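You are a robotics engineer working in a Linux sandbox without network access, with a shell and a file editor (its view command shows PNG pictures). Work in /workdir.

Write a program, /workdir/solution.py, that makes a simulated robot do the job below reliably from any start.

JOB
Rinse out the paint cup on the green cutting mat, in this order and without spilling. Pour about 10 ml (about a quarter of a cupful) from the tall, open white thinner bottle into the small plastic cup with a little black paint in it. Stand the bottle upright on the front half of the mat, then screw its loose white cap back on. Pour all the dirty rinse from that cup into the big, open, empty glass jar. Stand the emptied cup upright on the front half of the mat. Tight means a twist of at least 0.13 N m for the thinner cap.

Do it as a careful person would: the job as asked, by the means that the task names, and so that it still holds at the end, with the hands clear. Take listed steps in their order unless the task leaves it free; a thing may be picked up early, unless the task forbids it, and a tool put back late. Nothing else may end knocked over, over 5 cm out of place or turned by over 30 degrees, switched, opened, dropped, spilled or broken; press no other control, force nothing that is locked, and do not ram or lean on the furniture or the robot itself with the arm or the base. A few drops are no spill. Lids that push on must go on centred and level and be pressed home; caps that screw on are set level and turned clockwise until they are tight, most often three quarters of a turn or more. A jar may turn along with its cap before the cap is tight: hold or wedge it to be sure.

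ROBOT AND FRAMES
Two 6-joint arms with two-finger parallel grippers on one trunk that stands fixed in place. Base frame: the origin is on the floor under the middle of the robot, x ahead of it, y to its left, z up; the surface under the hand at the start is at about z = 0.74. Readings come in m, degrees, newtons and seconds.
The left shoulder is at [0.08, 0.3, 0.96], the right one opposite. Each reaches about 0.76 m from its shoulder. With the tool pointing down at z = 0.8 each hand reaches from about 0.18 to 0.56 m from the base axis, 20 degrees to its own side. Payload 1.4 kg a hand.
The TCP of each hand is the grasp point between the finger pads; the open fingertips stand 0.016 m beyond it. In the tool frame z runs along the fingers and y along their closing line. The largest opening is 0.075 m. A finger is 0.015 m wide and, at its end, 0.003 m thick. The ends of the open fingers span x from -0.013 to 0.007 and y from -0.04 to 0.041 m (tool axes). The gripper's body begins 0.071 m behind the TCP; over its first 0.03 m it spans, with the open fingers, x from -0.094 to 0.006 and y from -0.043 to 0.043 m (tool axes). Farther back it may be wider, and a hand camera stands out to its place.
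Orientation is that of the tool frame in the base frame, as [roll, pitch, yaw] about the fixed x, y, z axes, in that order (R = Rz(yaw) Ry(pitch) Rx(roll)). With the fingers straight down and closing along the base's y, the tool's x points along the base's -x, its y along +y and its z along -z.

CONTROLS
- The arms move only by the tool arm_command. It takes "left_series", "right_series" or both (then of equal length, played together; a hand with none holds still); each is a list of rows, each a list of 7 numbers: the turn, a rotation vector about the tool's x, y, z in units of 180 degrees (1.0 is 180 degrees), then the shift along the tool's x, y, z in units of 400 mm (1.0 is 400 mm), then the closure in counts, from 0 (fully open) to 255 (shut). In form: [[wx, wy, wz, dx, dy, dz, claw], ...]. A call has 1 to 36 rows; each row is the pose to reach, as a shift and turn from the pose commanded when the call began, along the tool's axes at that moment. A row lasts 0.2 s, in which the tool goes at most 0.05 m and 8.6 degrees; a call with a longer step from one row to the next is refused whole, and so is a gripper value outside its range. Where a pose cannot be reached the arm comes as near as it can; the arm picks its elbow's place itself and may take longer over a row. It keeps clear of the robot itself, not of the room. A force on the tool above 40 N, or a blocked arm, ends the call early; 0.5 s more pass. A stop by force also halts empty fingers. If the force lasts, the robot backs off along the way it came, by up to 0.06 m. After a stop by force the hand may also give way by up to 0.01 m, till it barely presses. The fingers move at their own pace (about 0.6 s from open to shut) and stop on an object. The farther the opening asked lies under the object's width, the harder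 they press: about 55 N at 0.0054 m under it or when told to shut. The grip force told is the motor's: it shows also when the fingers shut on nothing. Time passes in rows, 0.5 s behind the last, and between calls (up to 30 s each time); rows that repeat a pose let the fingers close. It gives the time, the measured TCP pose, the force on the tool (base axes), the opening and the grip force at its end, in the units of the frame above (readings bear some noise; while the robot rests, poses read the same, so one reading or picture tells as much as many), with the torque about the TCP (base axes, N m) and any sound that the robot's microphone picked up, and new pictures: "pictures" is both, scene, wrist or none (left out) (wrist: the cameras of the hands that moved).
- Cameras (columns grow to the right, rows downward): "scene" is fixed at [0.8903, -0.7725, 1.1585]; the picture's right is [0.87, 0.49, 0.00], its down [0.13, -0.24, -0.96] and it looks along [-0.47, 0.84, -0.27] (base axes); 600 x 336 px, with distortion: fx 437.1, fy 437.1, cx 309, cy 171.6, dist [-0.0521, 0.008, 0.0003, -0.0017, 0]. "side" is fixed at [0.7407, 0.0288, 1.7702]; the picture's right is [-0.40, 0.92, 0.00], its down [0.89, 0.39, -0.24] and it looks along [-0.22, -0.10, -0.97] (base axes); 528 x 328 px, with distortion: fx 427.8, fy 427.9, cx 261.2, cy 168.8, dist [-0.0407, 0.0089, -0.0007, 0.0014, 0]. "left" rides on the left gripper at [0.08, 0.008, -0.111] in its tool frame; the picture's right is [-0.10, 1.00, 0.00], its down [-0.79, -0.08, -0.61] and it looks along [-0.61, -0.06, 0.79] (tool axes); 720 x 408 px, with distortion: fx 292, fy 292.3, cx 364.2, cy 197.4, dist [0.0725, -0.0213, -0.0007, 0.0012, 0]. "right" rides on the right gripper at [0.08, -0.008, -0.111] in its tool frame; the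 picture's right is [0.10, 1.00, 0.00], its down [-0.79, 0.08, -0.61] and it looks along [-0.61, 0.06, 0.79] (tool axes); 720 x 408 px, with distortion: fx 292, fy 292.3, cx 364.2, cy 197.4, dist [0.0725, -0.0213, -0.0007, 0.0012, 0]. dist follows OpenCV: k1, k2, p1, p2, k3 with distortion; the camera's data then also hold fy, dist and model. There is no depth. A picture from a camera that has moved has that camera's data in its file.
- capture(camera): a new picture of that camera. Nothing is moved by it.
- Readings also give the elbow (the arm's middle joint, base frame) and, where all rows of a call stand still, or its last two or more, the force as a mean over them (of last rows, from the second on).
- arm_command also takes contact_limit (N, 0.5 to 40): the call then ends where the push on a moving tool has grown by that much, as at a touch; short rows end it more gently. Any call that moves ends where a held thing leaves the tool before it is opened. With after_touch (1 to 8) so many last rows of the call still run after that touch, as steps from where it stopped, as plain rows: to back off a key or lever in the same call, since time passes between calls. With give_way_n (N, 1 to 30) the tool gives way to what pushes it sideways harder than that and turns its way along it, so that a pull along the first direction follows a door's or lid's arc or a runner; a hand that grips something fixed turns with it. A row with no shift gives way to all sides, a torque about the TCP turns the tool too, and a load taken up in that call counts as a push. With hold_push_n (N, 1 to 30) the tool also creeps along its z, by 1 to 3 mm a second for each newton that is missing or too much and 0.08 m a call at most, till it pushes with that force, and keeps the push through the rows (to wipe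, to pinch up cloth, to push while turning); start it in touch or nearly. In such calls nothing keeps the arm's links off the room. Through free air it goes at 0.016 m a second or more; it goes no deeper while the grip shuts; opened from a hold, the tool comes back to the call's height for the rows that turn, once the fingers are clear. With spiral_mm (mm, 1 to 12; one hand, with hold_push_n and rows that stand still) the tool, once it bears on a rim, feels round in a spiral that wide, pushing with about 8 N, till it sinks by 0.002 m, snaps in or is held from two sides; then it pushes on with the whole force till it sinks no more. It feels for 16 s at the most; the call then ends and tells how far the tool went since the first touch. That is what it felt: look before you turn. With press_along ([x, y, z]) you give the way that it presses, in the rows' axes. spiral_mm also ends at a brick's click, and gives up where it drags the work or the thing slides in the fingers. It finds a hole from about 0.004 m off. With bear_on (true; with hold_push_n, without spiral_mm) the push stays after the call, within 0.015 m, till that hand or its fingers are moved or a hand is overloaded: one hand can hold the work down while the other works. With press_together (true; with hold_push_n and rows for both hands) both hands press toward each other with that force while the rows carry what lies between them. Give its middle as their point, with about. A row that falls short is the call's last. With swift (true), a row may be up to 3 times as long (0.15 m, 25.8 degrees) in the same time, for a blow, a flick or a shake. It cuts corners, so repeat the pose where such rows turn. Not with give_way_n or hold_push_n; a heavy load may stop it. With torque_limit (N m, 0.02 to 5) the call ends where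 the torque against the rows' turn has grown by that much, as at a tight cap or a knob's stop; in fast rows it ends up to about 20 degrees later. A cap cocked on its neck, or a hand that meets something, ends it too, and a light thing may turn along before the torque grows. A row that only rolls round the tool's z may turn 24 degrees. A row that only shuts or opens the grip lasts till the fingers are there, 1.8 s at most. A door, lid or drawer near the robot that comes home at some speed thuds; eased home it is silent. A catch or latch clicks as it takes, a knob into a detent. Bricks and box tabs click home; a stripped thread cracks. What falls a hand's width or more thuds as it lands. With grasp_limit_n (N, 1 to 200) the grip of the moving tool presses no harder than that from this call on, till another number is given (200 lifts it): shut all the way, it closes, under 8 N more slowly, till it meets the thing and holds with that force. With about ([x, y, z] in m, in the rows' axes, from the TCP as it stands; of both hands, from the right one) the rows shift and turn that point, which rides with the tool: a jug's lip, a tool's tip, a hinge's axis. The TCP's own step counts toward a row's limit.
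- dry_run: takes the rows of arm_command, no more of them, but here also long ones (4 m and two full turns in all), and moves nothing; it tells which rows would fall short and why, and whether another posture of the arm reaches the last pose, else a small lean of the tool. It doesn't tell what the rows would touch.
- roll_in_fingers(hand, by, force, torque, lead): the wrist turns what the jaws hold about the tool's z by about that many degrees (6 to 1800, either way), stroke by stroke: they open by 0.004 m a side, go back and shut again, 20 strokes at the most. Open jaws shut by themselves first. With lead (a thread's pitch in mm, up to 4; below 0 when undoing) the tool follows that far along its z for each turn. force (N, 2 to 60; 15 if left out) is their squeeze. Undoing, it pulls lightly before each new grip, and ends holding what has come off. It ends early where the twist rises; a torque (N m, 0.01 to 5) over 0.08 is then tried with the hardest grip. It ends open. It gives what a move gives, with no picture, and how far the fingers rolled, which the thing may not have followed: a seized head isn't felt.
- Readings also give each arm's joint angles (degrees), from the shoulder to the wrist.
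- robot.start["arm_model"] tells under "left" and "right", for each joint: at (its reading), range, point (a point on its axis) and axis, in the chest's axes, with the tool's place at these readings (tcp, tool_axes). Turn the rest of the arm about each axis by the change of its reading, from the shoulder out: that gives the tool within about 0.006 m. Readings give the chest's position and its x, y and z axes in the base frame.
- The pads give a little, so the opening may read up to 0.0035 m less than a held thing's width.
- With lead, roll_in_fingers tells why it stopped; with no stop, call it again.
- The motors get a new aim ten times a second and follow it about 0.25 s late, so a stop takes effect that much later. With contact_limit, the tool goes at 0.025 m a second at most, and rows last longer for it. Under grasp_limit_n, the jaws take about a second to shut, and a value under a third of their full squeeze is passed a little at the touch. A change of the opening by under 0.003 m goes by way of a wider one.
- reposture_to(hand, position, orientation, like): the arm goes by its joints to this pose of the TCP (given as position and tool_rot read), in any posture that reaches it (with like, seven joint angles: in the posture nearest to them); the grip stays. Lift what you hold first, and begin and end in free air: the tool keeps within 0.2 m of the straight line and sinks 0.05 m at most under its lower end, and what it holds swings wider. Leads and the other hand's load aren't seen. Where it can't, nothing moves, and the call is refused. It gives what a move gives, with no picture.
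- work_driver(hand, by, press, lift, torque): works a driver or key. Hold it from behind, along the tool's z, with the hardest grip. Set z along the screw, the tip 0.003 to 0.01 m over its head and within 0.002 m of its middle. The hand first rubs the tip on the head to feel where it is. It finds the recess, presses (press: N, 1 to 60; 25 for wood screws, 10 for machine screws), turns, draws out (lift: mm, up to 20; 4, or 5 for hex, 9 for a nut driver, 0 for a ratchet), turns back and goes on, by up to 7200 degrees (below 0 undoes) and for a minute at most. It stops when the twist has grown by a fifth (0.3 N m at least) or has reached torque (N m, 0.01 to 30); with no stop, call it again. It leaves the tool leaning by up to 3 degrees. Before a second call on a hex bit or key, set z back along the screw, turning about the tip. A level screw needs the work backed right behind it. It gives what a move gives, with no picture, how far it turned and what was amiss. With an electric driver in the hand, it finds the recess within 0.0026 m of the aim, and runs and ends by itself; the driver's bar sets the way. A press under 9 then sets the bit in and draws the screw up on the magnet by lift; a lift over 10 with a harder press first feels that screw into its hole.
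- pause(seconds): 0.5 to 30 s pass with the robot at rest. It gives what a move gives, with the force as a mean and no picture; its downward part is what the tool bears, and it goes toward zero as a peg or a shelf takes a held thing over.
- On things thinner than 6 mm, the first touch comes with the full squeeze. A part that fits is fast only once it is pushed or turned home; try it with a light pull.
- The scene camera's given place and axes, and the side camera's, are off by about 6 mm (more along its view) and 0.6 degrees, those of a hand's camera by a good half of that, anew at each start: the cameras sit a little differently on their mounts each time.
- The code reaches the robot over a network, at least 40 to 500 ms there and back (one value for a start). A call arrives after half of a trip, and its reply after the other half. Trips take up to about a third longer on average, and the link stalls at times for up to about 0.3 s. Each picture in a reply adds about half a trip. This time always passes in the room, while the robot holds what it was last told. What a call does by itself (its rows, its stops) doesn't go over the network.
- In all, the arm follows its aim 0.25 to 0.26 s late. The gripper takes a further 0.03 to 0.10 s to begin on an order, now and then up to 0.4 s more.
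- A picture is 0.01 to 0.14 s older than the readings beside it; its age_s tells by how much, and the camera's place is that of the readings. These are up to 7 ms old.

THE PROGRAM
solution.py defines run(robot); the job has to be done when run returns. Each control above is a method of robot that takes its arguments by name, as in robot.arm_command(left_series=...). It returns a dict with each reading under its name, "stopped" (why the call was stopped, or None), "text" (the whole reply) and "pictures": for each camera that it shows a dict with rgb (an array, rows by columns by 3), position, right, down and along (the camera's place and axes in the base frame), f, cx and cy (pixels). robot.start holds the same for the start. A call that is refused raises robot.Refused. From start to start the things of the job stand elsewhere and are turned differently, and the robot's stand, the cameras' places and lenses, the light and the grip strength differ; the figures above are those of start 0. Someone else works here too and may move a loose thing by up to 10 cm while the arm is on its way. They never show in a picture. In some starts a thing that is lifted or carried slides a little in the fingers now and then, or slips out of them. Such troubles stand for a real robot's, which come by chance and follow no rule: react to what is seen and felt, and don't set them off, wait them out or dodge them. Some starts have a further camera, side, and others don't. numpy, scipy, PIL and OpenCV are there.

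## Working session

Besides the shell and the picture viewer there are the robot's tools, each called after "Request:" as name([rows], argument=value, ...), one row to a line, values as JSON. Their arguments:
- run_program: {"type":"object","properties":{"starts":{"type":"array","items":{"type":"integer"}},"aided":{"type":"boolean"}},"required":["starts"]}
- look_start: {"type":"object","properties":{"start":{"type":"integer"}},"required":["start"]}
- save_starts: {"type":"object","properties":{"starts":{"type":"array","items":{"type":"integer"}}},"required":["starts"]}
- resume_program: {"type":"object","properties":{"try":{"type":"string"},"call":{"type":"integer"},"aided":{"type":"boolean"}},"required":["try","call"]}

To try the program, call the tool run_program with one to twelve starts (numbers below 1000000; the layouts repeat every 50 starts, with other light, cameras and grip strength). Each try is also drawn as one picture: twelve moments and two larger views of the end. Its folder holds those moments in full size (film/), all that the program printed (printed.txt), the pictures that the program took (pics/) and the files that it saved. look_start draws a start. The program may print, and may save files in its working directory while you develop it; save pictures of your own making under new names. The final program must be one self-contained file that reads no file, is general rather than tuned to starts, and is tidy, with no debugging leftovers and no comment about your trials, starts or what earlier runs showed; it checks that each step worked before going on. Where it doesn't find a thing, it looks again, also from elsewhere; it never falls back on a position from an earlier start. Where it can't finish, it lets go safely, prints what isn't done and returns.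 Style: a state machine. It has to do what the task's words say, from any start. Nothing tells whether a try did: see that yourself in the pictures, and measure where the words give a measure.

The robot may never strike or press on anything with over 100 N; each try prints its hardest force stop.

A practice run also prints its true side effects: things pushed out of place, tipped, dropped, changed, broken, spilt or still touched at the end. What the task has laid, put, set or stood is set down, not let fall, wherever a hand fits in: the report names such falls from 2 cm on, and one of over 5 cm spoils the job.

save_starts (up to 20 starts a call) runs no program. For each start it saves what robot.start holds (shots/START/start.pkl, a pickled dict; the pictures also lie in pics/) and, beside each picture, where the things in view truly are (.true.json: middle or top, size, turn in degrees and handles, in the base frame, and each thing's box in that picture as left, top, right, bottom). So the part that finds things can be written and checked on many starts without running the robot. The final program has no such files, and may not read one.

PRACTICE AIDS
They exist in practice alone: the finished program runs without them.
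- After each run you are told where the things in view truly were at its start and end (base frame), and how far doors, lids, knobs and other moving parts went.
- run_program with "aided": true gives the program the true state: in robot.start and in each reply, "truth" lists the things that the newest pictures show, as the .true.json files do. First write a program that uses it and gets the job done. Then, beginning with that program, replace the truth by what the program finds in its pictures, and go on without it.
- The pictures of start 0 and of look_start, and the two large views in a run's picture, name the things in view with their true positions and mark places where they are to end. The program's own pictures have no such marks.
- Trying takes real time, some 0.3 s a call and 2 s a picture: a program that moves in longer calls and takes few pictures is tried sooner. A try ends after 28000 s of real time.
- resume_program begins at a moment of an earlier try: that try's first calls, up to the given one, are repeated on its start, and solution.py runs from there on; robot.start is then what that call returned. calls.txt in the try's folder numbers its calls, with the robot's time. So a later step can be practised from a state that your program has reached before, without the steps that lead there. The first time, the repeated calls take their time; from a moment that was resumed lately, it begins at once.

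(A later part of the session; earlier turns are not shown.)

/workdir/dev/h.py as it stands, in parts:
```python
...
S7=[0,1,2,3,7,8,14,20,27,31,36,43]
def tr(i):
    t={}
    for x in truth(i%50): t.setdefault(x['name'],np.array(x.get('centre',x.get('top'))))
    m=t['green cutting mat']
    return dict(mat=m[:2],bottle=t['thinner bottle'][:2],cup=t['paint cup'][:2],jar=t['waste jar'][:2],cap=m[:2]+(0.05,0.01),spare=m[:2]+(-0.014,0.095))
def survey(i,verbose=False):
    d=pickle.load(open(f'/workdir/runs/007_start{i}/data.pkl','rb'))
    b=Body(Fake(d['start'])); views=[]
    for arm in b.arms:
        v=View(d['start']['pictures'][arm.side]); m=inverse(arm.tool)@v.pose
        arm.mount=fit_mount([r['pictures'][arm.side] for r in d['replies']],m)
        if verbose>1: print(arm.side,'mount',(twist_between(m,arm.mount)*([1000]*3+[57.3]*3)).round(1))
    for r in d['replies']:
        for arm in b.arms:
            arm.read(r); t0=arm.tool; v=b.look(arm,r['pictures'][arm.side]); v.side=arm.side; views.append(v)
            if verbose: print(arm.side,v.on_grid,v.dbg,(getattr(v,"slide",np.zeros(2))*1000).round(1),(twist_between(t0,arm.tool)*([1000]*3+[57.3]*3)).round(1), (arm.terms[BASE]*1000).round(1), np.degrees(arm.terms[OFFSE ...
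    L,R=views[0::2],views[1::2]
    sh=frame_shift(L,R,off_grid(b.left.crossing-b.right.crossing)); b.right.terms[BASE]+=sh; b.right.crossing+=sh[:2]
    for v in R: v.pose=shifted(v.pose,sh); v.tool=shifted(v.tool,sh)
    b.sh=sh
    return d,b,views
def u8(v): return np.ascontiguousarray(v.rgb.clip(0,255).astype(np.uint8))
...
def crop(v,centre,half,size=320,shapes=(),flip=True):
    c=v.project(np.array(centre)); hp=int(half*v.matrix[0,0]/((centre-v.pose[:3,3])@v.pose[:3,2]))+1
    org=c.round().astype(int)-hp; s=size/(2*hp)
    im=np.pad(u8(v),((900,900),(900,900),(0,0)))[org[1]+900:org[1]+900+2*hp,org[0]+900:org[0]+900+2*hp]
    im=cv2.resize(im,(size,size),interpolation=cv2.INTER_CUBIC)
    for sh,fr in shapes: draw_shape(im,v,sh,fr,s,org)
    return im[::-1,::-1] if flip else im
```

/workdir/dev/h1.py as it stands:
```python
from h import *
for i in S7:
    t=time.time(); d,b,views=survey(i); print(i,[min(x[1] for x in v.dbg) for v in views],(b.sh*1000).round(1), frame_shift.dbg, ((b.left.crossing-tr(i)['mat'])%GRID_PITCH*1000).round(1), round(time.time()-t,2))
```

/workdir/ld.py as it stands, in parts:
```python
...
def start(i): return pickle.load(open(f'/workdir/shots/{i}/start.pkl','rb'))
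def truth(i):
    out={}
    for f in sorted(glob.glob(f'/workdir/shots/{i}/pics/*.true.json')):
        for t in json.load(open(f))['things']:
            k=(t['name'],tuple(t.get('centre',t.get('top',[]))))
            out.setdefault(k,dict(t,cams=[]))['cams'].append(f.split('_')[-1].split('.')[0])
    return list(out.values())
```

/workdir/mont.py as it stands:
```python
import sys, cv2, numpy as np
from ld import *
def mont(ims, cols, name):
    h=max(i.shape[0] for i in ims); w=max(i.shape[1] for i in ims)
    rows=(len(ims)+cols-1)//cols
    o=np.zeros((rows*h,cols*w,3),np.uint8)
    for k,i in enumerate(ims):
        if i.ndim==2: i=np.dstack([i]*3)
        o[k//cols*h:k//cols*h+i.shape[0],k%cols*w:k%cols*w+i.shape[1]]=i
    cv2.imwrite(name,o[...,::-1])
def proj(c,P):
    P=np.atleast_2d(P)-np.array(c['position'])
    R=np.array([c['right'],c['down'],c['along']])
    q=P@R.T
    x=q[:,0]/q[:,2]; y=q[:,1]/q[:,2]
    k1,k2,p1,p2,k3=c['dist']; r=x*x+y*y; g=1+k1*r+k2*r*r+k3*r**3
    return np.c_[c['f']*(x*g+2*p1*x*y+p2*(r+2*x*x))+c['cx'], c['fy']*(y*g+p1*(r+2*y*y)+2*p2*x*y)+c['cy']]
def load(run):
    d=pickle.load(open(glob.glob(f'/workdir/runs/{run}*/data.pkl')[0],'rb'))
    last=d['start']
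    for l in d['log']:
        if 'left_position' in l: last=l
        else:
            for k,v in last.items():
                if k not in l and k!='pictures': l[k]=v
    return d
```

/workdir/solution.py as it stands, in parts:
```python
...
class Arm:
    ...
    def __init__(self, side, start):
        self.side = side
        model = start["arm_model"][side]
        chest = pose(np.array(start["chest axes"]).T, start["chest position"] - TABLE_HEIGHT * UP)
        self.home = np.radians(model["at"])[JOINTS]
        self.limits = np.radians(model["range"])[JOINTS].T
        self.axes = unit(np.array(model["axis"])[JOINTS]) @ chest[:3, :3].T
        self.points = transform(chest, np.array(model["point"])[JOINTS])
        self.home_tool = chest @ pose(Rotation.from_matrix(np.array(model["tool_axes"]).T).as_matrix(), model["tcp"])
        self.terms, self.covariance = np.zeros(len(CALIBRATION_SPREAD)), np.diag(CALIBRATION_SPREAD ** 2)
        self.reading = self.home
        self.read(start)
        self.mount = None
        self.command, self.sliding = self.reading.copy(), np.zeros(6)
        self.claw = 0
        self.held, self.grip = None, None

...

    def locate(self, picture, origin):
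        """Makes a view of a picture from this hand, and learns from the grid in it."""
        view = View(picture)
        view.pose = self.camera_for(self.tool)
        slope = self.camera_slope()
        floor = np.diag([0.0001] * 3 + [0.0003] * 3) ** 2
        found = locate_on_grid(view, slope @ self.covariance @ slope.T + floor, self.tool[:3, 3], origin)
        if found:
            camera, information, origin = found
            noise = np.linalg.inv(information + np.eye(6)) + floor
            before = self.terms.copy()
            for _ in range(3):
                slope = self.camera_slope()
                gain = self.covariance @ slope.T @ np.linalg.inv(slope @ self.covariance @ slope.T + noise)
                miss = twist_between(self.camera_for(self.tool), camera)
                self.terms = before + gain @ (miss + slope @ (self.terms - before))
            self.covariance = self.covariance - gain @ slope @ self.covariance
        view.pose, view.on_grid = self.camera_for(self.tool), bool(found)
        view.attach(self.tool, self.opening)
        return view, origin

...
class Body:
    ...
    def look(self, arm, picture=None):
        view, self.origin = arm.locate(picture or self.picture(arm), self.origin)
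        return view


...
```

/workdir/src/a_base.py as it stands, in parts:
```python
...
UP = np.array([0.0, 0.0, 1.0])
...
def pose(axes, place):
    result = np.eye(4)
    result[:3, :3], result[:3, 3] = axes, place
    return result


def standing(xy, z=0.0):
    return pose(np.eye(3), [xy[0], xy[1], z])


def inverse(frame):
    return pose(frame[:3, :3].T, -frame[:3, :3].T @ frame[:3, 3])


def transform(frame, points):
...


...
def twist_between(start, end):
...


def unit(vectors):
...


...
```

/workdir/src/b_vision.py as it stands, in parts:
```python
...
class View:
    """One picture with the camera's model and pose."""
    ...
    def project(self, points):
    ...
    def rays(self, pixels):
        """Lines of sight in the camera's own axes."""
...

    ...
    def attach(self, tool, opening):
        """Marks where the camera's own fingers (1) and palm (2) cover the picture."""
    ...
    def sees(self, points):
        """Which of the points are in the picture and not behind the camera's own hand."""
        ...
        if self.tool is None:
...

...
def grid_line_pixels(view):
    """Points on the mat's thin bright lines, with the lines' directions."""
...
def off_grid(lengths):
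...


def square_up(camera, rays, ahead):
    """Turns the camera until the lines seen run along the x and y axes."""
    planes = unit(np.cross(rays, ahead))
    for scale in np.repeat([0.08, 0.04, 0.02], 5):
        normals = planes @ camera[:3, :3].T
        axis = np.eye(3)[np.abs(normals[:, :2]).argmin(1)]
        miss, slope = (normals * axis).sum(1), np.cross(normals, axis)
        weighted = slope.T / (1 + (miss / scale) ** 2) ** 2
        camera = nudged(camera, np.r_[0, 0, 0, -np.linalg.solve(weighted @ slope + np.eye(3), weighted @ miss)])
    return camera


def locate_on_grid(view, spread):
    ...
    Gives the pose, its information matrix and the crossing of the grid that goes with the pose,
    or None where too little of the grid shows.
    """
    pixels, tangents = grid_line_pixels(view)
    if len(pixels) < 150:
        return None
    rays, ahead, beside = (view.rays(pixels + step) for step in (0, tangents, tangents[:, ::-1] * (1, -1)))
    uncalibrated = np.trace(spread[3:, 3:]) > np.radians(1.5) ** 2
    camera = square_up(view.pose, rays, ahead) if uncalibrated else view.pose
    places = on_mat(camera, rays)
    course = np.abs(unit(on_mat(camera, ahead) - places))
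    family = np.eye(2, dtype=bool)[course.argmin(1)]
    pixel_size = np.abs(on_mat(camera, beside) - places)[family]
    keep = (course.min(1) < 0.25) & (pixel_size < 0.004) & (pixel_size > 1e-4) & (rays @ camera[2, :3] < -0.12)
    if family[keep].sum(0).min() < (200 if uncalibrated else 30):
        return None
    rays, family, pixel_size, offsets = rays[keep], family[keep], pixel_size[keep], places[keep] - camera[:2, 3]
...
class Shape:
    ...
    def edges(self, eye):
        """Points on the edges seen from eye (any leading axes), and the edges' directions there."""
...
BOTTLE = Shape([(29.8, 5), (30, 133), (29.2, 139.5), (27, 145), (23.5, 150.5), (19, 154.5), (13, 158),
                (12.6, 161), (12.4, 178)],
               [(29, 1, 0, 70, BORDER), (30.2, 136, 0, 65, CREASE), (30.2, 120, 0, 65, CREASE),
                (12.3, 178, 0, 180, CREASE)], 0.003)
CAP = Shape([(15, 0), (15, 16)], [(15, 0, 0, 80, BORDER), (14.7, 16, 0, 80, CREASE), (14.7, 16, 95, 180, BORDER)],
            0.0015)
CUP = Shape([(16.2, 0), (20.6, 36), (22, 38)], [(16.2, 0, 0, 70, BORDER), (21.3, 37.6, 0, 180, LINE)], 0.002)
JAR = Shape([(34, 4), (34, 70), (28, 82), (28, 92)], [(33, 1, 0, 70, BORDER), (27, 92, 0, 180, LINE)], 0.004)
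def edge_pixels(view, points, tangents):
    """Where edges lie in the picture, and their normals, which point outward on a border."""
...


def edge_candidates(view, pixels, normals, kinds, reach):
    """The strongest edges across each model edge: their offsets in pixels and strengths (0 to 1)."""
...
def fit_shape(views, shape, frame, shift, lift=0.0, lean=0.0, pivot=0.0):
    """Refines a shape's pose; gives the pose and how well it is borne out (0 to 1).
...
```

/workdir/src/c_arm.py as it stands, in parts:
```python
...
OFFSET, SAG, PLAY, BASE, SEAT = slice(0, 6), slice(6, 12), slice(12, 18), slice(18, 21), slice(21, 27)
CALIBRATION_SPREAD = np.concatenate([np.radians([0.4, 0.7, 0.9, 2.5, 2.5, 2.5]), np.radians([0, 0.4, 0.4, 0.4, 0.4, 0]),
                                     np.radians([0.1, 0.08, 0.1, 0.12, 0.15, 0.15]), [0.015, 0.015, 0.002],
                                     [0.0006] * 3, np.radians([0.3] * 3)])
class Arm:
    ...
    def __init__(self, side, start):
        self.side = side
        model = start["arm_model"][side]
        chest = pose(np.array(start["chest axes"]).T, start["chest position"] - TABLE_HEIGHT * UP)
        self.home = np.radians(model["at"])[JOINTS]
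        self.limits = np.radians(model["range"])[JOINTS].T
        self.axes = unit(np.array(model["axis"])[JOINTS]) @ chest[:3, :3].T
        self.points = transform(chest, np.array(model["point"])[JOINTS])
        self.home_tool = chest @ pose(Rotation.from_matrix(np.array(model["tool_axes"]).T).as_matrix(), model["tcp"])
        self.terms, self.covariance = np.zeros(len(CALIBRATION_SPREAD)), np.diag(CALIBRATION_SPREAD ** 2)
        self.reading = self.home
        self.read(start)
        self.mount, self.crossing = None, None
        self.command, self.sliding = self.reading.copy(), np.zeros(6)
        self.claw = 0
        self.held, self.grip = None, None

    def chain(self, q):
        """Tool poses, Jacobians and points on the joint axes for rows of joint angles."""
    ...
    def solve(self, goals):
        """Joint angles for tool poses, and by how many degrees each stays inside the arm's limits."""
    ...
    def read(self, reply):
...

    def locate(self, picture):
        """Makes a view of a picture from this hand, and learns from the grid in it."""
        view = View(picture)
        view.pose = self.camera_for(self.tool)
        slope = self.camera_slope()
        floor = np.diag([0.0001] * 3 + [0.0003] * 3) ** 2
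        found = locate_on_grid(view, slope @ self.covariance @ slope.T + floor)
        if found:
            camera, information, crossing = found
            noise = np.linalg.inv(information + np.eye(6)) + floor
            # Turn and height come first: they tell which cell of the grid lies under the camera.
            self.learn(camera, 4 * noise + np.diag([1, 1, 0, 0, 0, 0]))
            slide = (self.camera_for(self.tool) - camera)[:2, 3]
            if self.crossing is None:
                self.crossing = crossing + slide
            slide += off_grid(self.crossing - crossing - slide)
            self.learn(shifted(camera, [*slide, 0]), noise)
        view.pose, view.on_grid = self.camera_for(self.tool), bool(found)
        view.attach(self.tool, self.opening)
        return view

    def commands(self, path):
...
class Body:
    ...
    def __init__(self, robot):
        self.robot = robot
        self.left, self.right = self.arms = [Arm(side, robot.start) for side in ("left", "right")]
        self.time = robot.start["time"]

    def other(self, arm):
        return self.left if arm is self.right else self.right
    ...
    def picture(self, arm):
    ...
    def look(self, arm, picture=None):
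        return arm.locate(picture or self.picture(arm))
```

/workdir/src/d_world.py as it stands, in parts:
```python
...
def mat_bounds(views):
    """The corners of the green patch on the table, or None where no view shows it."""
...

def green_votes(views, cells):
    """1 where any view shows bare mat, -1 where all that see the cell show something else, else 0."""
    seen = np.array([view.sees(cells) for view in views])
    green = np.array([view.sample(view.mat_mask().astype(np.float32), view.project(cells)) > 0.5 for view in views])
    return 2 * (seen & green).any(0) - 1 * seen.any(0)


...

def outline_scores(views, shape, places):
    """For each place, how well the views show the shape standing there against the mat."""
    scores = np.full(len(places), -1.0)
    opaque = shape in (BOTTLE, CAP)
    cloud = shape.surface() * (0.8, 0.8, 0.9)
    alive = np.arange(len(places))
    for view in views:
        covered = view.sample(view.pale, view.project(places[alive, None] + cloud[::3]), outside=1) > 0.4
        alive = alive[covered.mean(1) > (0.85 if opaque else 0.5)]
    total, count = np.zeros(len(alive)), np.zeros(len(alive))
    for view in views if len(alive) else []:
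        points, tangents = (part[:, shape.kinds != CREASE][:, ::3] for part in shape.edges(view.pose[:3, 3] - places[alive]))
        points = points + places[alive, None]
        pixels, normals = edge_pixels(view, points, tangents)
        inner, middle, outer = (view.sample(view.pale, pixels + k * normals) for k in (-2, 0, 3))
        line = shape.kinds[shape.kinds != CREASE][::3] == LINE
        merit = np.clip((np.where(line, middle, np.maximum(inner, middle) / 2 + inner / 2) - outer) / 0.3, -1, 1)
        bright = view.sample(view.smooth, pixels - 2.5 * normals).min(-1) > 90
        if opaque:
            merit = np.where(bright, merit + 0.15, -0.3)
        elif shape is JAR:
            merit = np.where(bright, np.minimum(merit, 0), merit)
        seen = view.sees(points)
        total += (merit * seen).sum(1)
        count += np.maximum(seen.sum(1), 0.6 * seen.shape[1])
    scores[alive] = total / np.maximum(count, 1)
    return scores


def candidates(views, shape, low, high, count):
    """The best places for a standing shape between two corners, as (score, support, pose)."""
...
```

```bash
cd /workdir/dev; cat > h3.py <<'EOF'
from h import *
for i in S7[:6]:
    d,b,views=survey(i)
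    for arm in b.arms:
        arm.read(d['replies'][0]); v=arm.locate(d['replies'][0]['pictures'][arm.side])
        v0=View(d['replies'][0]['pictures'][arm.side])
        px,tg=grid_line_pixels(v0); rays,ahead=v0.rays(px),v0.rays(px+tg)
        c=square_up(v0.pose,rays,ahead); c2=square_up(v.pose,rays,ahead)
        print(i,arm.side,v.dbg,(twist_between(v.pose,v0.pose)*([1000]*3+[57.3]*3)).round(1),(twist_between(v.pose,c)[3:]*57.3).round(2),(twist_between(v.pose,c2)[3:]*57.3).round(2))
EOF
python h3.py
```

```text
0 left [(1781, 0.85), (1987, 0.8)] [ -0.4 -10.4   4.1  -2.8  -1.4  -0.5] [-4.58  0.63 -0.3 ] [-4.36  0.65 -0.27]
0 right [(1759, 0.83), (1954, 0.79)] [-13.   23.2   0.8  -2.9   3.4  -1.7] [ 2.43  1.41 -0.16] [ 2.57  1.11 -0.07]
1 left [(1798, 0.85), (1929, 0.81)] [-2.4 -4.7  2.3 -1.9 -2.1 -1.6] [-5.1   1.13 -0.3 ] [-5.06  1.2  -0.28]
1 right [(1631, 0.78), (1944, 0.74)] [11.4 20.3  4.5 -2.3  3.3  0.7] [ 0.54 -0.65 -0.09] [ 1.13 -1.13 -0.1 ]
2 left [(1941, 0.83), (1858, 0.82)] [ 8.3  0.8 -2.4 -0.2 -2.4 -2. ] [-4.44  1.12 -0.51] [-4.47  1.18 -0.48]
2 right [(2060, 0.84), (2237, 0.82)] [-19.3  26.2   4.   -1.6   2.    1. ] [2.27 0.66 0.09] [2.32 0.62 0.08]
3 left [(1698, 0.78), (1989, 0.76)] [-5.3 -5.   6.8 -2.2  2.1  2.1] [-4.17  0.08 -0.28] [-3.29 -0.68 -0.56]
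3 right [(1765, 0.84), (2177, 0.8)] [45.9 22.8 -1.3  1.9 -2.5 -2.3] [4.2  0.78 0.06] [3.69 0.78 0.06]
7 left [(1643, 0.84), (1772, 0.83)] [10.7 -4.2 -0.8 -0.9 -2.1 -1. ] [-3.96  0.66  0.14] [-3.97  0.7   0.14]
7 right [(1631, 0.85), (2063, 0.82)] [ 3.2 25.6  0.3  3.  -3.4  0.9] [4.36 1.04 0.35] [4.14 1.07 0.35]
8 left [(1960, 0.84), (1951, 0.82)] [ 1.8  4.3  1.6  2.   1.1 -1.2] [-2.71  2.03 -0.4 ] [-2.74  2.02 -0.39]
8 right [(1905, 0.84), (2065, 0.81)] [17.8 28.5 -0.8 -0.  -1.2  1.6] [3.3  1.09 0.45] [3.45 1.14 0.43]
```

```bash
cd /workdir && python - <<'EOF'
s=open('src/b_vision.py').read()
s=s.replace('''def square_up(camera, rays, ahead):
    """Turns the camera until the lines seen run along the x and y axes."""
    planes = unit(np.cross(rays, ahead))
''','''def square_up(camera, pixels, tangents, rays):
    """Turns the camera until the stretches of line that it sees run along the x and y axes."""
    a, b = cKDTree(pixels).query_pairs(24, output_type="ndarray").T
    chords = pixels[b] - pixels[a]
    straightness = np.minimum(*(np.abs((unit(chords) * tangents[end]).sum(1)) for end in (a, b)))
    on_one_line = (np.linalg.norm(chords, axis=1) > 17) & (straightness > 0.987)
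    planes = unit(np.cross(rays[a[on_one_line]], rays[b[on_one_line]]))
''')
s=s.replace("square_up(view.pose, rays, ahead)","square_up(view.pose, pixels, tangents, rays)")
open('src/b_vision.py','w').write(s)
EOF
cd dev; sed -i 's/,rays,ahead)/,px,tg,rays)/g' h3.py; python h3.py | cut -c1-140; python h1.py
```

```text
0 left [(1791, 0.84), (1987, 0.8)] [-0.2 -7.9  4.1 -2.8 -1.4 -0.5] [-0.03  0.01  0.01] [-0.03  0.01  0.01]
0 right [(1760, 0.83), (1955, 0.79)] [12.6  0.4  0.9 -2.9  3.4 -1.7] [-0.06 -0.01 -0.03] [-0.06 -0.01 -0.03]
1 left [(1799, 0.85), (1931, 0.81)] [-2.5 -3.1  2.3 -1.9 -2.1 -1.6] [ 0.02 -0.11 -0.  ] [ 0.02 -0.11 -0.  ]
1 right [(1631, 0.78), (1944, 0.74)] [11.3 -3.5  4.5 -2.3  3.3  0.7] [-0.16  0.01  0.02] [-0.16  0.01  0.02]
2 left [(1944, 0.83), (1859, 0.82)] [ 8.5  1.8 -2.3 -0.2 -2.3 -2. ] [ 0.06 -0.12  0.05] [ 0.06 -0.12  0.05]
2 right [(2059, 0.84), (2239, 0.81)] [ 6.4  1.9  4.  -1.6  2.   1. ] [ 0.01 -0.   -0.02] [ 0.01 -0.   -0.02]
3 left [(1693, 0.78), (1990, 0.76)] [-6.1 -2.3  6.9 -2.2  2.2  2.1] [ 0.01 -0.02  0.02] [ 0.01 -0.02  0.02]
3 right [(1765, 0.84), (2181, 0.8)] [-5.7  0.3 -1.2  1.9 -2.5 -2.3] [ 0.03 -0.1  -0.04] [ 0.03 -0.1  -0.04]
7 left [(1645, 0.84), (1773, 0.83)] [10.6 -2.2 -0.8 -0.9 -2.1 -1. ] [-0.06 -0.01 -0.02] [-0.06 -0.01 -0.02]
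7 right [(1635, 0.85), (2065, 0.82)] [ 3.1  2.3  0.3  2.9 -3.4  0.8] [ 0.07  0.01 -0.01] [ 0.07  0.01 -0.01]
8 left [(1960, 0.84), (1954, 0.82)] [ 1.9  4.8  1.7  2.   1.1 -1.2] [-0.02 -0.08  0.01] [-0.02 -0.08  0.01]
8 right [(1906, 0.84), (2066, 0.81)] [-7.6  3.8 -0.8 -0.  -1.2  1.6] [-0.19 -0.03 -0.08] [-0.19 -0.03 -0.08]
0 [0.8, 0.79, 0.83, 0.83] [-22.5  -4.7   0. ] [3358, 2424, 4930, 5225, 4363, 5895, 6756, 5743, 6588] [ 3.8 21.7] 0.6
1 [0.81, 0.75, 0.83, 0.77] [-24.3  -5.2   0. ] [3346, 2298, 4809, 5116, 4173, 5681, 6550, 5606, 6497] [ 1.6 18.5] 0.59
2 [0.82, 0.81, 0.82, 0.85] [-17.   -8.6   0. ] [3791, 2584, 5029, 5527, 4583, 6111, 6768, 5797, 6671] [ 2.9 15.2] 0.56
3 [0.76, 0.8, 0.81, 0.85] [15.3  5.1  0. ] [5917, 5646, 7048, 4533, 4118, 5945, 3317, 2211, 4682] [17.8  0.4] 0.57
7 [0.83, 0.82, 0.81, 0.87] [5.4 1.6 0. ] [5137, 4746, 6605, 3817, 2904, 5309, 5620, 4828, 6411] [ 2.9 18.4] 0.56
8 [0.82, 0.81, 0.84, 0.85] [12.4 -3.4  0. ] [4954, 4615, 6462, 3464, 2310, 4824, 5403, 4497, 6013] [19.5 18.3] 0.57
14 [0.83, 0.8, 0.86, 0.81] [11.8  2.4  0. ] [4872, 4502, 6368, 3750, 2467, 4989, 5620, 4593, 6134] [ 7.3 20.8] 0.58
20 [0.82, 0.78, 0.86, 0.81] [-6.4 -0.8  0. ] [4897, 4687, 6309, 3748, 2786, 5078, 5564, 4752, 5985] [11.2 24.3] 0.57
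27 [0.82, 0.78, 0.86, 0.85] [11.1 -2.2  0. ] [4801, 4472, 6322, 3506, 2529, 5038, 5329, 4497, 6056] [18.3 22.7] 0.57
31 [0.77, 0.8, 0.85, 0.85] [-17.7   9.    0. ] [3568, 2605, 4920, 5365, 4525, 5881, 6927, 5923, 6799] [1.4 1.7] 0.55
36 [0.82, 0.81, 0.85, 0.84] [-7.6  1.4  0. ] [4841, 4390, 6303, 3638, 2436, 4899, 5525, 4423, 5910] [12.5 21.8] 0.56
43 [0.83, 0.82, 0.86, 0.84] [15.9 -3.2  0. ] [6065, 6113, 7322, 4694, 4487, 6176, 3578, 2405, 4790] [ 1.9 24.5] 0.56
```

```bash
cd /workdir && python - <<'EOF'
s=open('src/c_arm.py').read()
s=s.replace('''        self.terms, self.covariance = np.zeros(len(CALIBRATION_SPREAD)), np.diag(CALIBRATION_SPREAD ** 2)
''','''        # The readings are more nearly right about the TCP's place than about the tool's turn.
        spread = np.diag(CALIBRATION_SPREAD)
        spread[BASE] -= self.chain(self.home[None])[1][0, :3] @ spread[OFFSET]
        self.terms, self.covariance = np.zeros(len(spread)), spread @ spread.T
''').replace("[0.015, 0.015, 0.002]","[0.004, 0.004, 0.002]")
open('src/c_arm.py','w').write(s)
EOF
cd dev; sed -i 's/, round(time.time()-t,2))/, [(a.terms[BASE]*1000).round(1).tolist() for a in b.arms])/' h1.py; python h1.py
```

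```text
0 [0.8, 0.79, 0.83, 0.83] [ 2.3 -2.7  0. ] [4871, 4747, 6487, 3447, 2501, 4982, 5297, 4480, 5978] [13.4 18.3] [[11.0, -4.3, -1.7], [-12.0, -8.0, -0.3]]
1 [0.81, 0.75, 0.83, 0.77] [ 2.7 -1.2  0. ] [4818, 4497, 6351, 3415, 2278, 4791, 5163, 4119, 5631] [14.1 19.1] [[13.8, -0.6, -1.1], [-11.7, -4.6, -0.1]]
2 [0.82, 0.81, 0.82, 0.85] [ 1.1 -2.2  0. ] [5149, 4672, 6475, 3746, 2553, 4992, 5442, 4455, 5993] [12.8 19.2] [[11.1, 2.7, -1.6], [-6.5, -4.6, 0.8]]
3 [0.76, 0.8, 0.81, 0.85] [ 0.2 -4.5  0. ] [4593, 4197, 5989, 3300, 2245, 4717, 5220, 4311, 5772] [13.5 17.4] [[-2.0, -9.6, -1.6], [14.0, -1.8, -1.2]]
7 [0.83, 0.82, 0.81, 0.87] [-1.9 -1.9  0. ] [5064, 4745, 6547, 3859, 2963, 5364, 5745, 5000, 6579] [12.6 19.8] [[11.1, 0.5, -1.3], [17.3, 3.2, -0.5]]
8 [0.82, 0.81, 0.84, 0.85] [-2.3 -1.6  0. ] [5027, 4596, 6464, 3510, 2239, 4772, 5401, 4414, 5939] [11.1 20.2] [[-6.8, -0.2, -2.7], [6.1, -0.6, 0.1]]
14 [0.83, 0.8, 0.86, 0.81] [-1.9 -0.8  0. ] [4849, 4492, 6326, 3703, 2456, 4954, 5531, 4553, 6068] [11.8 21.2] [[-20.3, -0.6, -2.3], [-8.4, 3.1, 1.1]]
20 [0.82, 0.78, 0.86, 0.81] [ 3.4 -3.8  0. ] [4909, 4685, 6275, 3808, 2828, 5070, 5645, 4770, 5950] [15.7 16.9] [[5.9, -8.8, -1.6], [-1.6, -8.2, 0.6]]
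27 [0.82, 0.78, 0.86, 0.85] [ 0.7 -1.6  0. ] [4666, 4450, 6263, 3441, 2566, 5042, 5339, 4639, 6132] [12.5 19.9] [[-4.1, -3.5, -1.5], [6.5, -4.8, -0.3]]
31 [0.77, 0.8, 0.85, 0.85] [ 3.8 -3.2  0. ] [5024, 4736, 6399, 3553, 2626, 4930, 5333, 4509, 5904] [16.7 18.5] [[17.6, -10.3, -1.8], [-1.0, 0.5, 0.6]]
36 [0.82, 0.81, 0.85, 0.84] [ 1.4 -2.7  0. ] [4910, 4379, 6380, 3713, 2474, 5008, 5551, 4454, 6019] [13.4 18.7] [[1.5, -3.5, -1.4], [-5.6, -2.1, 0.3]]
43 [0.83, 0.82, 0.86, 0.84] [ 2.5 -2.1  0. ] [4765, 4475, 6211, 3645, 2410, 4809, 5512, 4544, 5995] [13.3 18.3] [[-13.3, -6.6, -0.2], [3.0, -8.4, -0.7]]
```

```bash
cd /workdir && python - <<'EOF'
s=open('src/c_arm.py').read()
s=s.replace("        self.mount, self.crossing = None, None\n","        self.mount = None\n").replace("[0.004, 0.004, 0.002]","[0.0025, 0.0025, 0.002]")
s=s.replace('''    def locate(self, picture):
        """Makes a view of a picture from this hand, and learns from the grid in it."""
''','''    def locate(self, picture, origin):
        """Makes a view of a picture from this hand, and learns from the grid in it.

        origin is a crossing of the grid; the first picture that shows the grid fixes it.
        """
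''')
s=s.replace('''            if self.crossing is None:
                self.crossing = crossing + slide
            slide += off_grid(self.crossing - crossing - slide)
''','''            origin = crossing + slide if origin is None else origin
            slide += off_grid(origin - crossing - slide)
''')
s=s.replace('''        view.attach(self.tool, self.opening)
        return view
''','''        view.attach(self.tool, self.opening)
        return view, origin
''')
s=s.replace('''        return arm.locate(picture or self.picture(arm))
''','''        view, self.origin = arm.locate(picture or self.picture(arm), self.origin)
        return view
''')
s=s.replace('''        self.time = robot.start["time"]
''','''        self.time = robot.start["time"]
        self.origin = None
''')
open('src/c_arm.py','w').write(s)
s=open('src/d_world.py').read()
s=s[:s.index('def green_votes')]+s[s.index('def outline_scores'):]
open('src/d_world.py','w').write(s)
s=open('dev/h.py').read()
s=s[:s.index("    L,R=views")]+"    b.off=off_grid(b.origin-tr(i)['mat']-(0.0132,0.020))\n"+s[s.index("    return d,b,views"):]
open('dev/h.py','w').write(s)
EOF
cd dev; cat > h4.py <<'EOF'
from h import *
for i in S7:
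    d,b,views=survey(i); T=tr(i); lo,hi=mat_bounds(views); print(i,'mat',((lo-b.off-T['mat'])*1000).round(),((hi-b.off-T['mat'])*1000).round())
    for name,shape,n in (('bottle',BOTTLE,2),('cap',CAP,2),('cup',CUP,3),('jar',JAR,2)):
        t=time.time(); c=candidates(views,shape,lo,hi,n)
        def err(f):
            e=[f[:2,3]-b.off-T[k] for k in ([name,'spare'] if name=='cup' else [name])]
            return (min(e,key=np.linalg.norm)*1000).round(1).tolist()
        print('  ',name,[(round(float(a),2),round(s,2),err(f)) for a,s,f in c],round(time.time()-t,1))
EOF
python h4.py
```

```text
0 mat [-126. -286.] [298. 314.]
   bottle [(0.63, 0.64, [2.3, -0.6]), (0.12, 0.3, [169.9, -115.0])] 1.6
   cap [(1.04, 0.85, [2.1, -0.7]), (0.89, 0.46, [-63.2, 84.2])] 0.4
   cup [(0.83, 0.79, [2.9, 0.0]), (0.64, 0.7, [2.5, -0.3]), (0.53, 0.4, [197.1, -225.6])] 0.9
   jar [(0.63, 0.61, [2.4, -0.5]), (0.22, 0.42, [188.0, 101.9])] 1.1
1 mat [-125. -287.] [299. 313.]
   bottle [(0.56, 0.57, [2.1, -0.8])] 1.3
   cap [(0.97, 0.72, [1.9, -0.9]), (0.65, 0.22, [59.5, 76.3])] 0.4
   cup [(0.79, 0.74, [2.9, -0.2]), (0.66, 0.7, [2.5, -0.5]), (0.62, 0.39, [197.7, -225.7])] 0.9
   jar [(0.62, 0.59, [2.2, -0.7]), (0.28, 0.4, [206.5, 198.1])] 1.1
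2 mat [-124. -287.] [300. 313.]
   bottle [(0.65, 0.63, [2.8, -0.8]), (0.13, 0.3, [108.7, 158.1])] 1.3
   cap [(1.1, 0.84, [2.0, -0.9]), (0.9, 0.46, [-63.0, 83.8])] 0.4
   cup [(0.81, 0.79, [3.0, -0.2]), (0.63, 0.76, [3.0, -0.5]), (0.62, 0.41, [197.3, -225.6])] 0.8
   jar [(0.53, 0.62, [2.5, -0.6]), (0.22, 0.44, [215.0, 125.0])] 1.2
3 mat [-124. -287.] [300. 313.]
   bottle [(0.6, 0.63, [2.5, -1.0]), (0.12, 0.33, [161.5, -110.1])] 1.3
   cap [(1.02, 0.83, [2.2, -1.0]), (0.64, 0.24, [56.2, 83.7])] 0.4
   cup [(0.73, 0.77, [3.0, -0.1]), (0.62, 0.39, [197.3, -225.6]), (0.61, 0.71, [2.5, -0.4])] 0.8
   jar [(0.58, 0.62, [2.3, -0.7]), (0.24, 0.46, [210.8, 72.5])] 1.1
7 mat [-125. -286.] [299. 314.]
   bottle [(0.53, 0.59, [3.0, -0.8]), (0.1, 0.28, [132.1, -114.2])] 1.2
   cap [(1.09, 0.78, [2.0, -0.8]), (0.78, 0.44, [-63.8, 84.8])] 0.4
   cup [(0.83, 0.77, [2.9, -0.0]), (0.71, 0.72, [2.6, -0.5]), (0.59, 0.36, [196.6, -226.0])] 0.9
   jar [(0.61, 0.59, [2.1, -0.7]), (0.23, 0.39, [310.7, 274.6])] 1.1
8 mat [-124. -284.] [300. 312.]
   bottle [(0.75, 0.68, [2.8, -0.6])] 1.2
   cap [(1.12, 0.86, [2.1, -0.9]), (0.76, 0.46, [-63.3, 84.0])] 0.4
   cup [(0.81, 0.78, [2.9, -0.1]), (0.62, 0.39, [197.6, -225.6]), (0.61, 0.7, [2.5, -0.4])] 0.8
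   jar [(0.59, 0.65, [2.2, -0.7]), (0.25, 0.45, [187.0, 121.2])] 1.0
14 mat [-125. -285.] [299. 311.]
   bottle [(0.78, 0.6, [2.7, -0.6]), (0.13, 0.28, [180.7, -123.0])] 1.2
   cap [(1.15, 0.78, [1.9, -0.9]), (0.85, 0.41, [-64.5, 84.5])] 0.4
   cup [(0.74, 0.76, [3.0, -0.1]), (0.6, 0.68, [2.4, -0.5]), (0.52, 0.38, [197.1, -225.7])] 0.8
   jar [(0.46, 0.54, [2.4, -0.3]), (0.27, 0.42, [193.8, -8.0])] 1.2
20 mat [-124. -287.] [296. 313.]
   bottle [(0.73, 0.61, [2.4, -0.8])] 1.2
   cap [(1.09, 0.82, [1.8, -0.9]), (0.75, 0.46, [-63.5, 84.4])] 0.4
   cup [(0.78, 0.77, [3.0, -0.1]), (0.62, 0.4, [197.5, -225.7]), (0.58, 0.68, [2.4, -0.7])] 0.8
   jar [(0.53, 0.58, [2.3, -0.6]), (0.21, 0.42, [187.6, 230.1])] 1.0
27 mat [-125. -286.] [303. 314.]
   bottle [(0.68, 0.67, [2.6, -0.8])] 1.1
   cap [(1.02, 0.81, [2.0, -1.0]), (0.59, 0.21, [29.6, 88.8])] 0.4
   cup [(0.84, 0.77, [2.9, -0.1]), (0.67, 0.73, [2.6, -0.5]), (0.65, 0.38, [197.2, -225.7])] 0.9
   jar [(0.69, 0.63, [2.4, -0.6]), (0.34, 0.43, [176.7, 156.0])] 1.0
31 mat [-124. -287.] [300. 313.]
   bottle [(0.73, 0.59, [1.9, -1.1])] 1.2
   cap [(0.98, 0.77, [2.0, -0.7]), (0.59, 0.18, [32.4, 87.4])] 0.4
   cup [(0.72, 0.7, [3.1, -0.2]), (0.6, 0.65, [2.4, -0.4]), (0.56, 0.4, [197.0, -225.5])] 0.8
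   jar [(0.52, 0.54, [2.3, -0.3]), (0.33, 0.46, [199.2, 16.1])] 1.1
36 mat [-126. -285.] [302. 311.]
   bottle [(0.68, 0.55, [1.8, -1.0]), (0.17, 0.32, [108.9, 134.6])] 1.2
   cap [(1.15, 0.73, [2.0, -0.8]), (0.83, 0.44, [-63.3, 83.8])] 0.4
   cup [(0.79, 0.77, [3.0, -0.1]), (0.65, 0.39, [197.5, -225.6]), (0.62, 0.7, [2.5, -0.4])] 0.9
   jar [(0.39, 0.63, [2.3, -0.7]), (0.19, 0.4, [201.7, 167.9])] 1.1
43 mat [-126. -284.] [298. 312.]
   bottle [(0.79, 0.59, [2.4, -0.7]), (0.14, 0.31, [184.8, -125.6])] 1.2
   cap [(1.12, 0.77, [1.8, -1.0]), (0.91, 0.44, [-64.3, 84.2])] 0.4
   cup [(0.77, 0.74, [2.9, -0.1]), (0.63, 0.34, [197.4, -225.4]), (0.6, 0.67, [2.3, -0.2])] 0.9
   jar [(0.65, 0.62, [2.2, -0.6]), (0.18, 0.37, [183.3, 143.0])] 1.0
```

```bash
cd /workdir/dev; sed -i 's/(0.0132,0.020)/(0.0154,0.0193)/' h.py; cat > h5.py <<'EOF'
from h import *
ims=[]
d,b,views=survey(8); T=tr(8)
for name,shape in (('bottle',BOTTLE),('cap',CAP),('cup',CUP),('jar',JAR)):
    f,s=fit_shape(views,shape,standing(T[name]+b.off),0.002)
    for v in (views[0],views[3] if name!='cup' else views[2]):
        c=f[:3,3]+UP*shape.height/2; h=max(shape.height*0.6,shape.radius*1.4)
        ims+=[crop(v,c,h,340),crop(v,c,h,340,[(shape,f)])]
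mont(ims,4,'/workdir/v/a.png')
EOF
rm -f ../v/a.png; python h5.py
```

```text
(no output)
```

View /workdir/v/a.png

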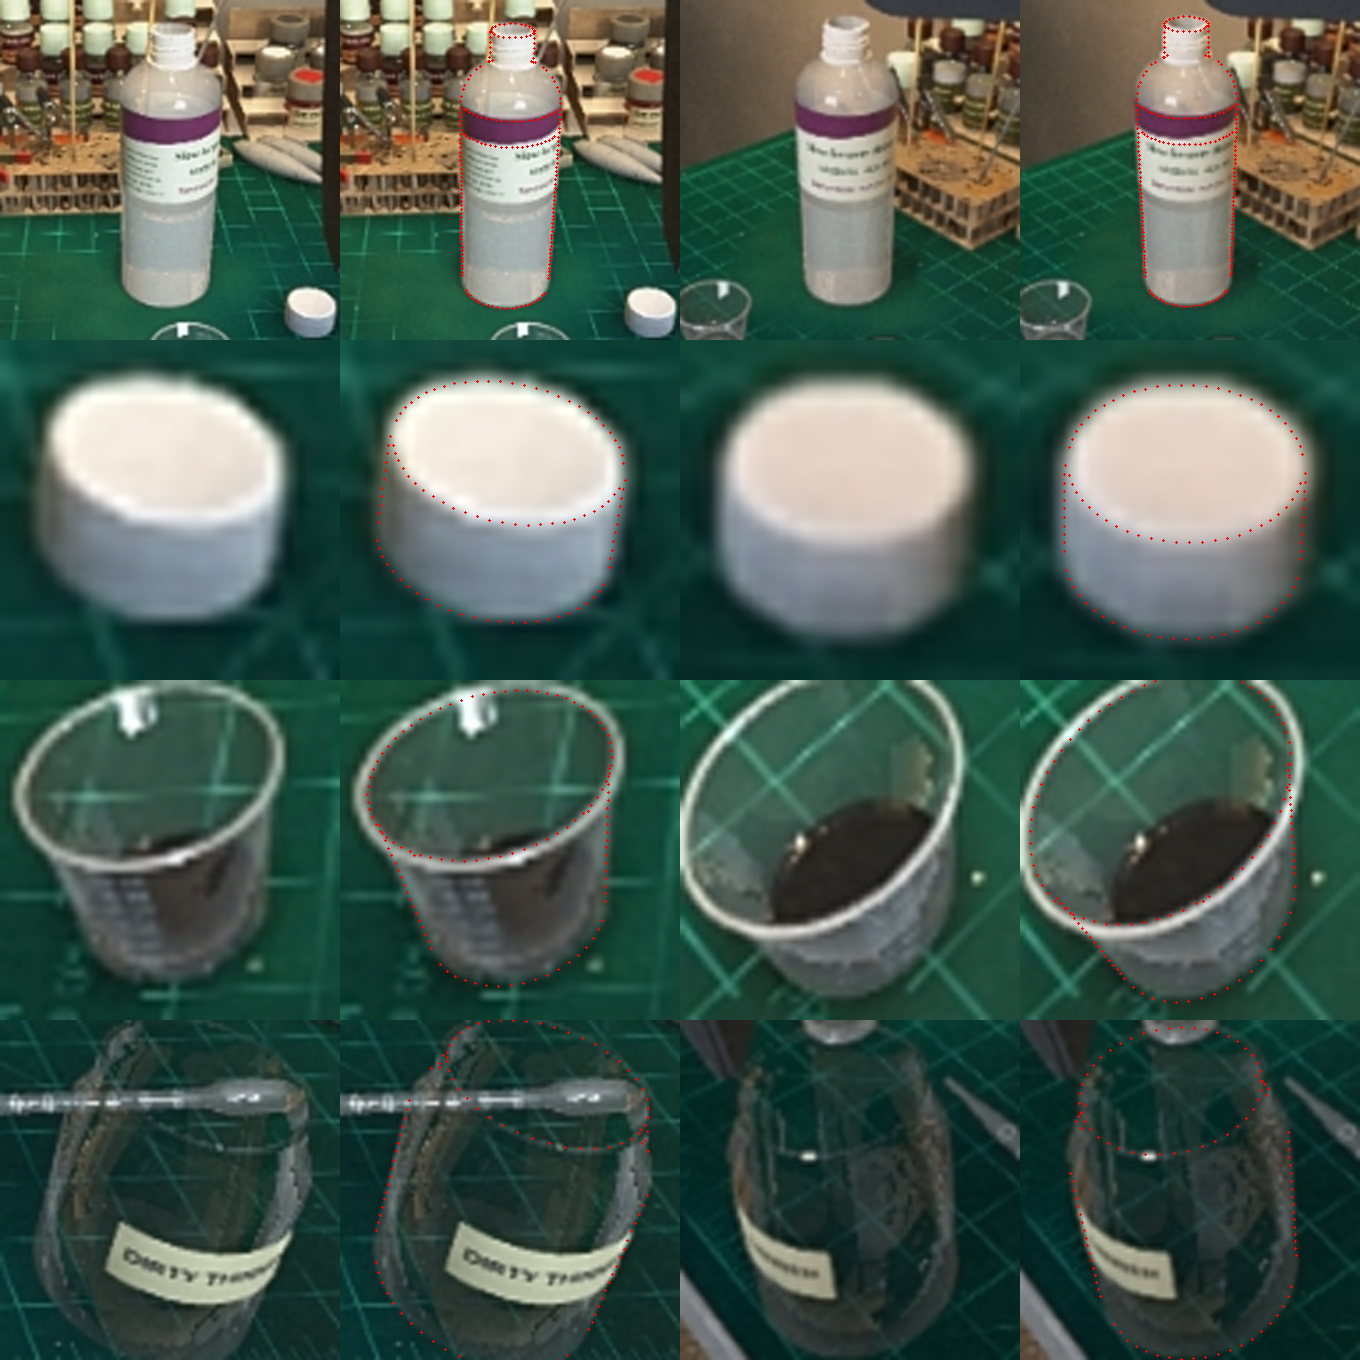

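```bash
cd /workdir/dev; cat > h6.py <<'EOF'
from h import *
D=[(survey(i),tr(i)) for i in S7]
for name,shape in (('bottle',BOTTLE),('cap',CAP),('cup',CUP),('jar',JAR)):
    ns=len(shape.sides); rows=[]
    for (d,b,views),T in D:
        f,s=fit_shape(views,shape,standing(T[name]+b.off),0.002)
        if name=='cup': f=standing(T[name]+b.off)
        for v in views:
            p,t=shape.edges(transform(inverse(f),v.pose[:3,3])); P=transform(f,p); px,n=edge_pixels(v,P,t)
            o,st=edge_candidates(v,px,n,shape.kinds,3); k=(st*np.exp(-o**2/8)).argmax(1); o=o[np.arange(len(o)),k]; st=st[np.arange(len(o)),k]*v.sees(P)*(abs(o)<2.5)
            rad=unit(p*(1,1,0)); dr=((v.project(P+rad*1e-3)-px)*n).sum(1); dz=((v.project(P+UP*1e-3)-px)*n).sum(1)
            rows.append(np.c_[o,st,dr,dz])
    rows=np.array(rows); print(name)
    sd=np.concatenate([rows[:,:ns],rows[:,ns:2*ns]])
    print(' sign',np.sign(sd[...,2]).mean(),' '.join(f"z{shape.sides[k,1]*1000:.0f}:{shape.sides[k,0]*1000+np.median((sd[:,k,0]/sd[:,k,2])[sd[:,k,1]>.4]):.1f}" for k in range(ns) if name!='bottle' or k%6==0 or k>40))
    keys=np.c_[shape.arcs[:,:2],shape.arcs[:,3]]
    for key in np.unique(keys,axis=0):
        a=rows[:,2*ns:][:,(keys==key).all(1)].reshape(-1,4); x=np.zeros(2)
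        for _ in range(20):
            w=a[:,1]/(1+((a[:,0]-a[:,2:]@x)/.4)**2); x=np.linalg.solve((a[:,2:].T*w)@a[:,2:]+np.eye(2),(a[:,2:].T*w)@a[:,0])
        print('  ring',key[:2]*1000,key[2],'->',(key[:2]*1000+x).round(1),a[:,1].mean().round(2))
EOF
python h6.py
```

```text
bottle
 sign 1.0 z6:30.5 z24:30.7 z42:30.8 z60:30.7 z78:30.5 z96:30.8 z114:30.9 z129:30.3 z132:30.5 z135:30.1 z138:30.0 z141:30.0 z144:29.5 z146:28.2 z149:26.4 z152:24.9 z154:22.2 z155:23.1 z157:17.5 z160:14.8 z162:14.4 z165:13.4 z168:13.2 z171:13.2 z174:12.9 z177:12.7
  ring [ 12.3 178. ] 1.0 -> [ 12.5 178.9] 0.33
  ring [29.  1.] 0.0 -> [29.6  2.2] 0.87
  ring [ 30.2 120. ] 1.0 -> [ 29.6 120.8] 0.33
  ring [ 30.2 136. ] 1.0 -> [ 29.8 137.2] 0.49
cap
 sign 1.0 z1:15.6 z2:15.7 z4:15.8 z5:15.8 z7:15.7 z8:15.6 z9:15.6 z11:15.7 z12:15.7 z14:15.8 z15:15.8
  ring [14.7 16. ] 0.0 -> [15.3 16.9] 0.82
  ring [14.7 16. ] 1.0 -> [16.6 16.7] 0.73
  ring [15.  0.] 0.0 -> [15.2  0.1] 0.92
cup
 sign 0.9868421052631579 z1:15.3 z3:15.2 z5:15.6 z7:16.1 z9:16.4 z11:16.7 z13:17.0 z15:17.3 z17:17.3 z19:17.4 z21:18.3 z23:18.2 z25:18.6 z27:18.7 z29:19.3 z31:19.2 z33:19.4 z35:20.2 z37:21.2
  ring [16.2  0. ] 0.0 -> [15.6  0.2] 0.44
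  ring [21.3 37.6] 2.0 -> [20.8 39.8] 0.45
jar
 sign 1.0 z6:34.4 z10:34.2 z14:34.0 z18:33.8 z21:33.8 z25:33.9 z29:34.2 z33:34.4 z37:34.6 z41:34.6 z45:34.7 z49:34.7 z53:34.7 z56:34.7 z60:34.5 z64:34.4 z68:34.3 z72:33.6 z76:32.5 z80:30.7 z84:29.6 z90:28.5
  ring [27. 92.] 2.0 -> [27.5 92.1] 0.53
  ring [33.  1.] 0.0 -> [34.   2.7] 0.83
```

```bash
cd /workdir/dev; cat > h7.py <<'EOF'
from h import *
import collections
c=collections.Counter()
for i in range(50):
    for x in truth(i):
        if x['name'] in('paint cup','thinner cup','waste jar','thinner bottle','thinner cap'): c[x['name'],tuple(x['size'])]+=1
print(c)
ims=[]
for i in (0,2,27,43):
    d,b,views=survey(i); T=tr(i)
    for name,v in (('cup',views[0]),('cup',views[2]),('spare',views[0]),('spare',views[2])):
        f=standing(T[name]+b.off)
        ims+=[crop(v,f[:3,3]+UP*.02,.038,300,[(CUP,f)])]
mont(ims,4,'/workdir/v/a.png')
EOF
rm -f ../v/a.png; python h7.py
```

```text
Counter({('thinner bottle', (0.061, 0.06, 0.178)): 50, ('paint cup', (0.044, 0.043, 0.038)): 50, ('waste jar', (0.068, 0.068, 0.092)): 50, ('thinner cap', (0.03, 0.03, 0.016)): 10})
```

View /workdir/v/a.png

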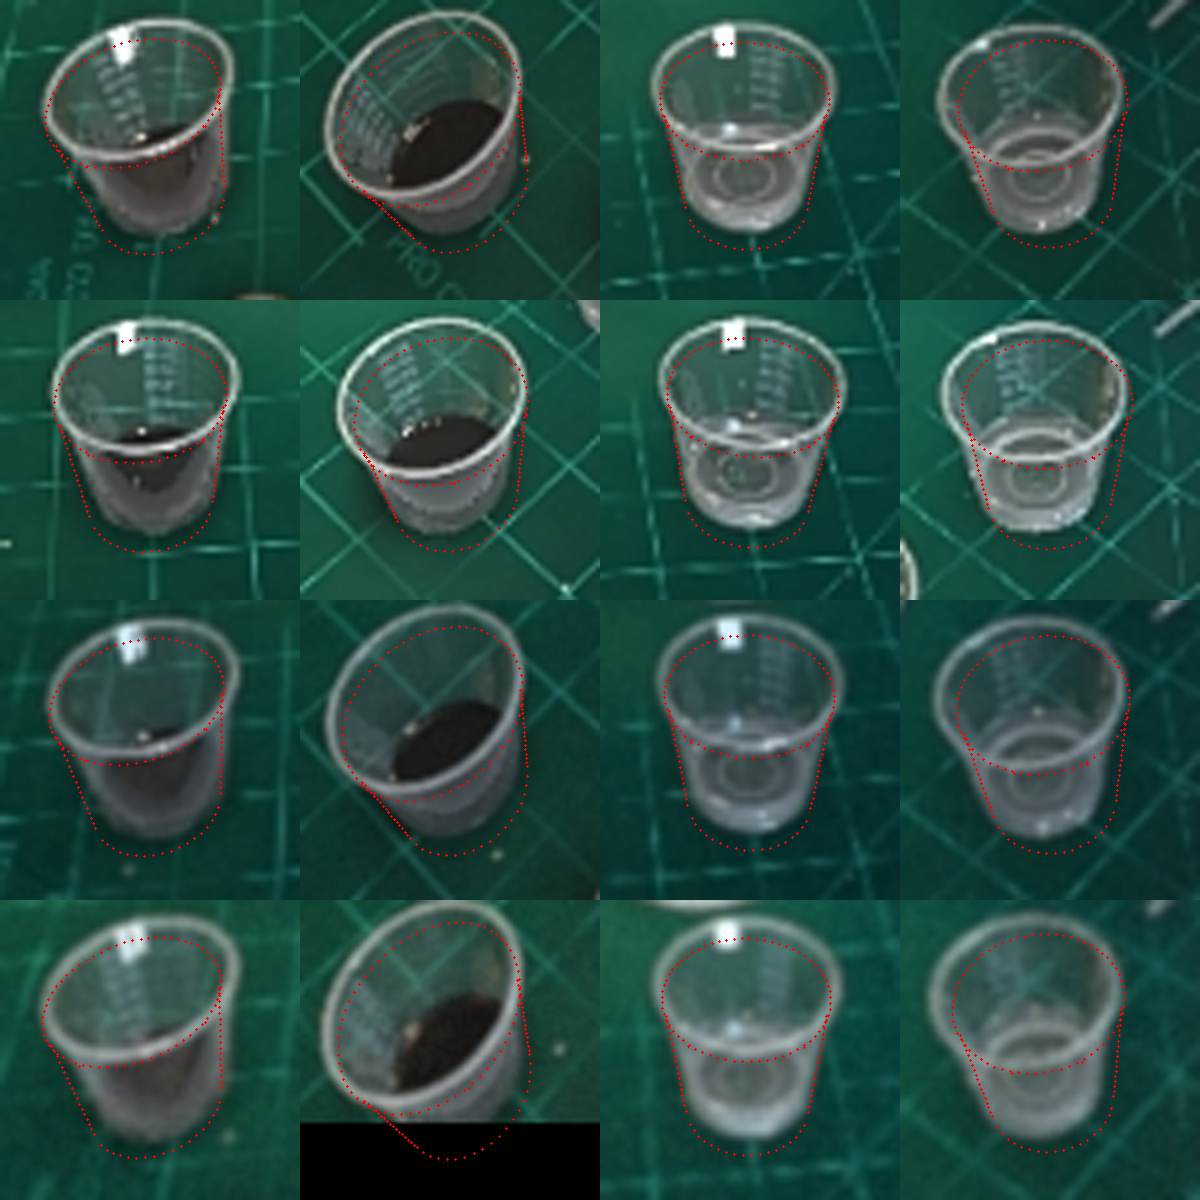

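```bash
cd /workdir/dev; sed -i 's/(0.0154,0.0193)/(0.0110,0.0207)/' h.py; sed -i "s/if name=='cup': f=standing(T\[name\]+b.off)/if name=='cup': f=standing(T[name]+b.off)/; s/(('bottle',BOTTLE),('cap',CAP),('cup',CUP),('jar',JAR))/(('cup',CUP),)/" h6.py; python h6.py
```

```text
cup
 sign 0.9868421052631579 z1:16.2 z3:16.6 z5:16.9 z7:17.3 z9:17.6 z11:17.9 z13:18.2 z15:18.5 z17:18.9 z19:19.3 z21:19.7 z23:20.0 z25:20.3 z27:20.6 z29:20.9 z31:20.1 z33:19.2 z35:19.9 z37:19.9
  ring [16.2  0. ] 0.0 -> [15.3 -0.5] 0.68
  ring [21.3 37.6] 2.0 -> [22.5 37.9] 0.73
```

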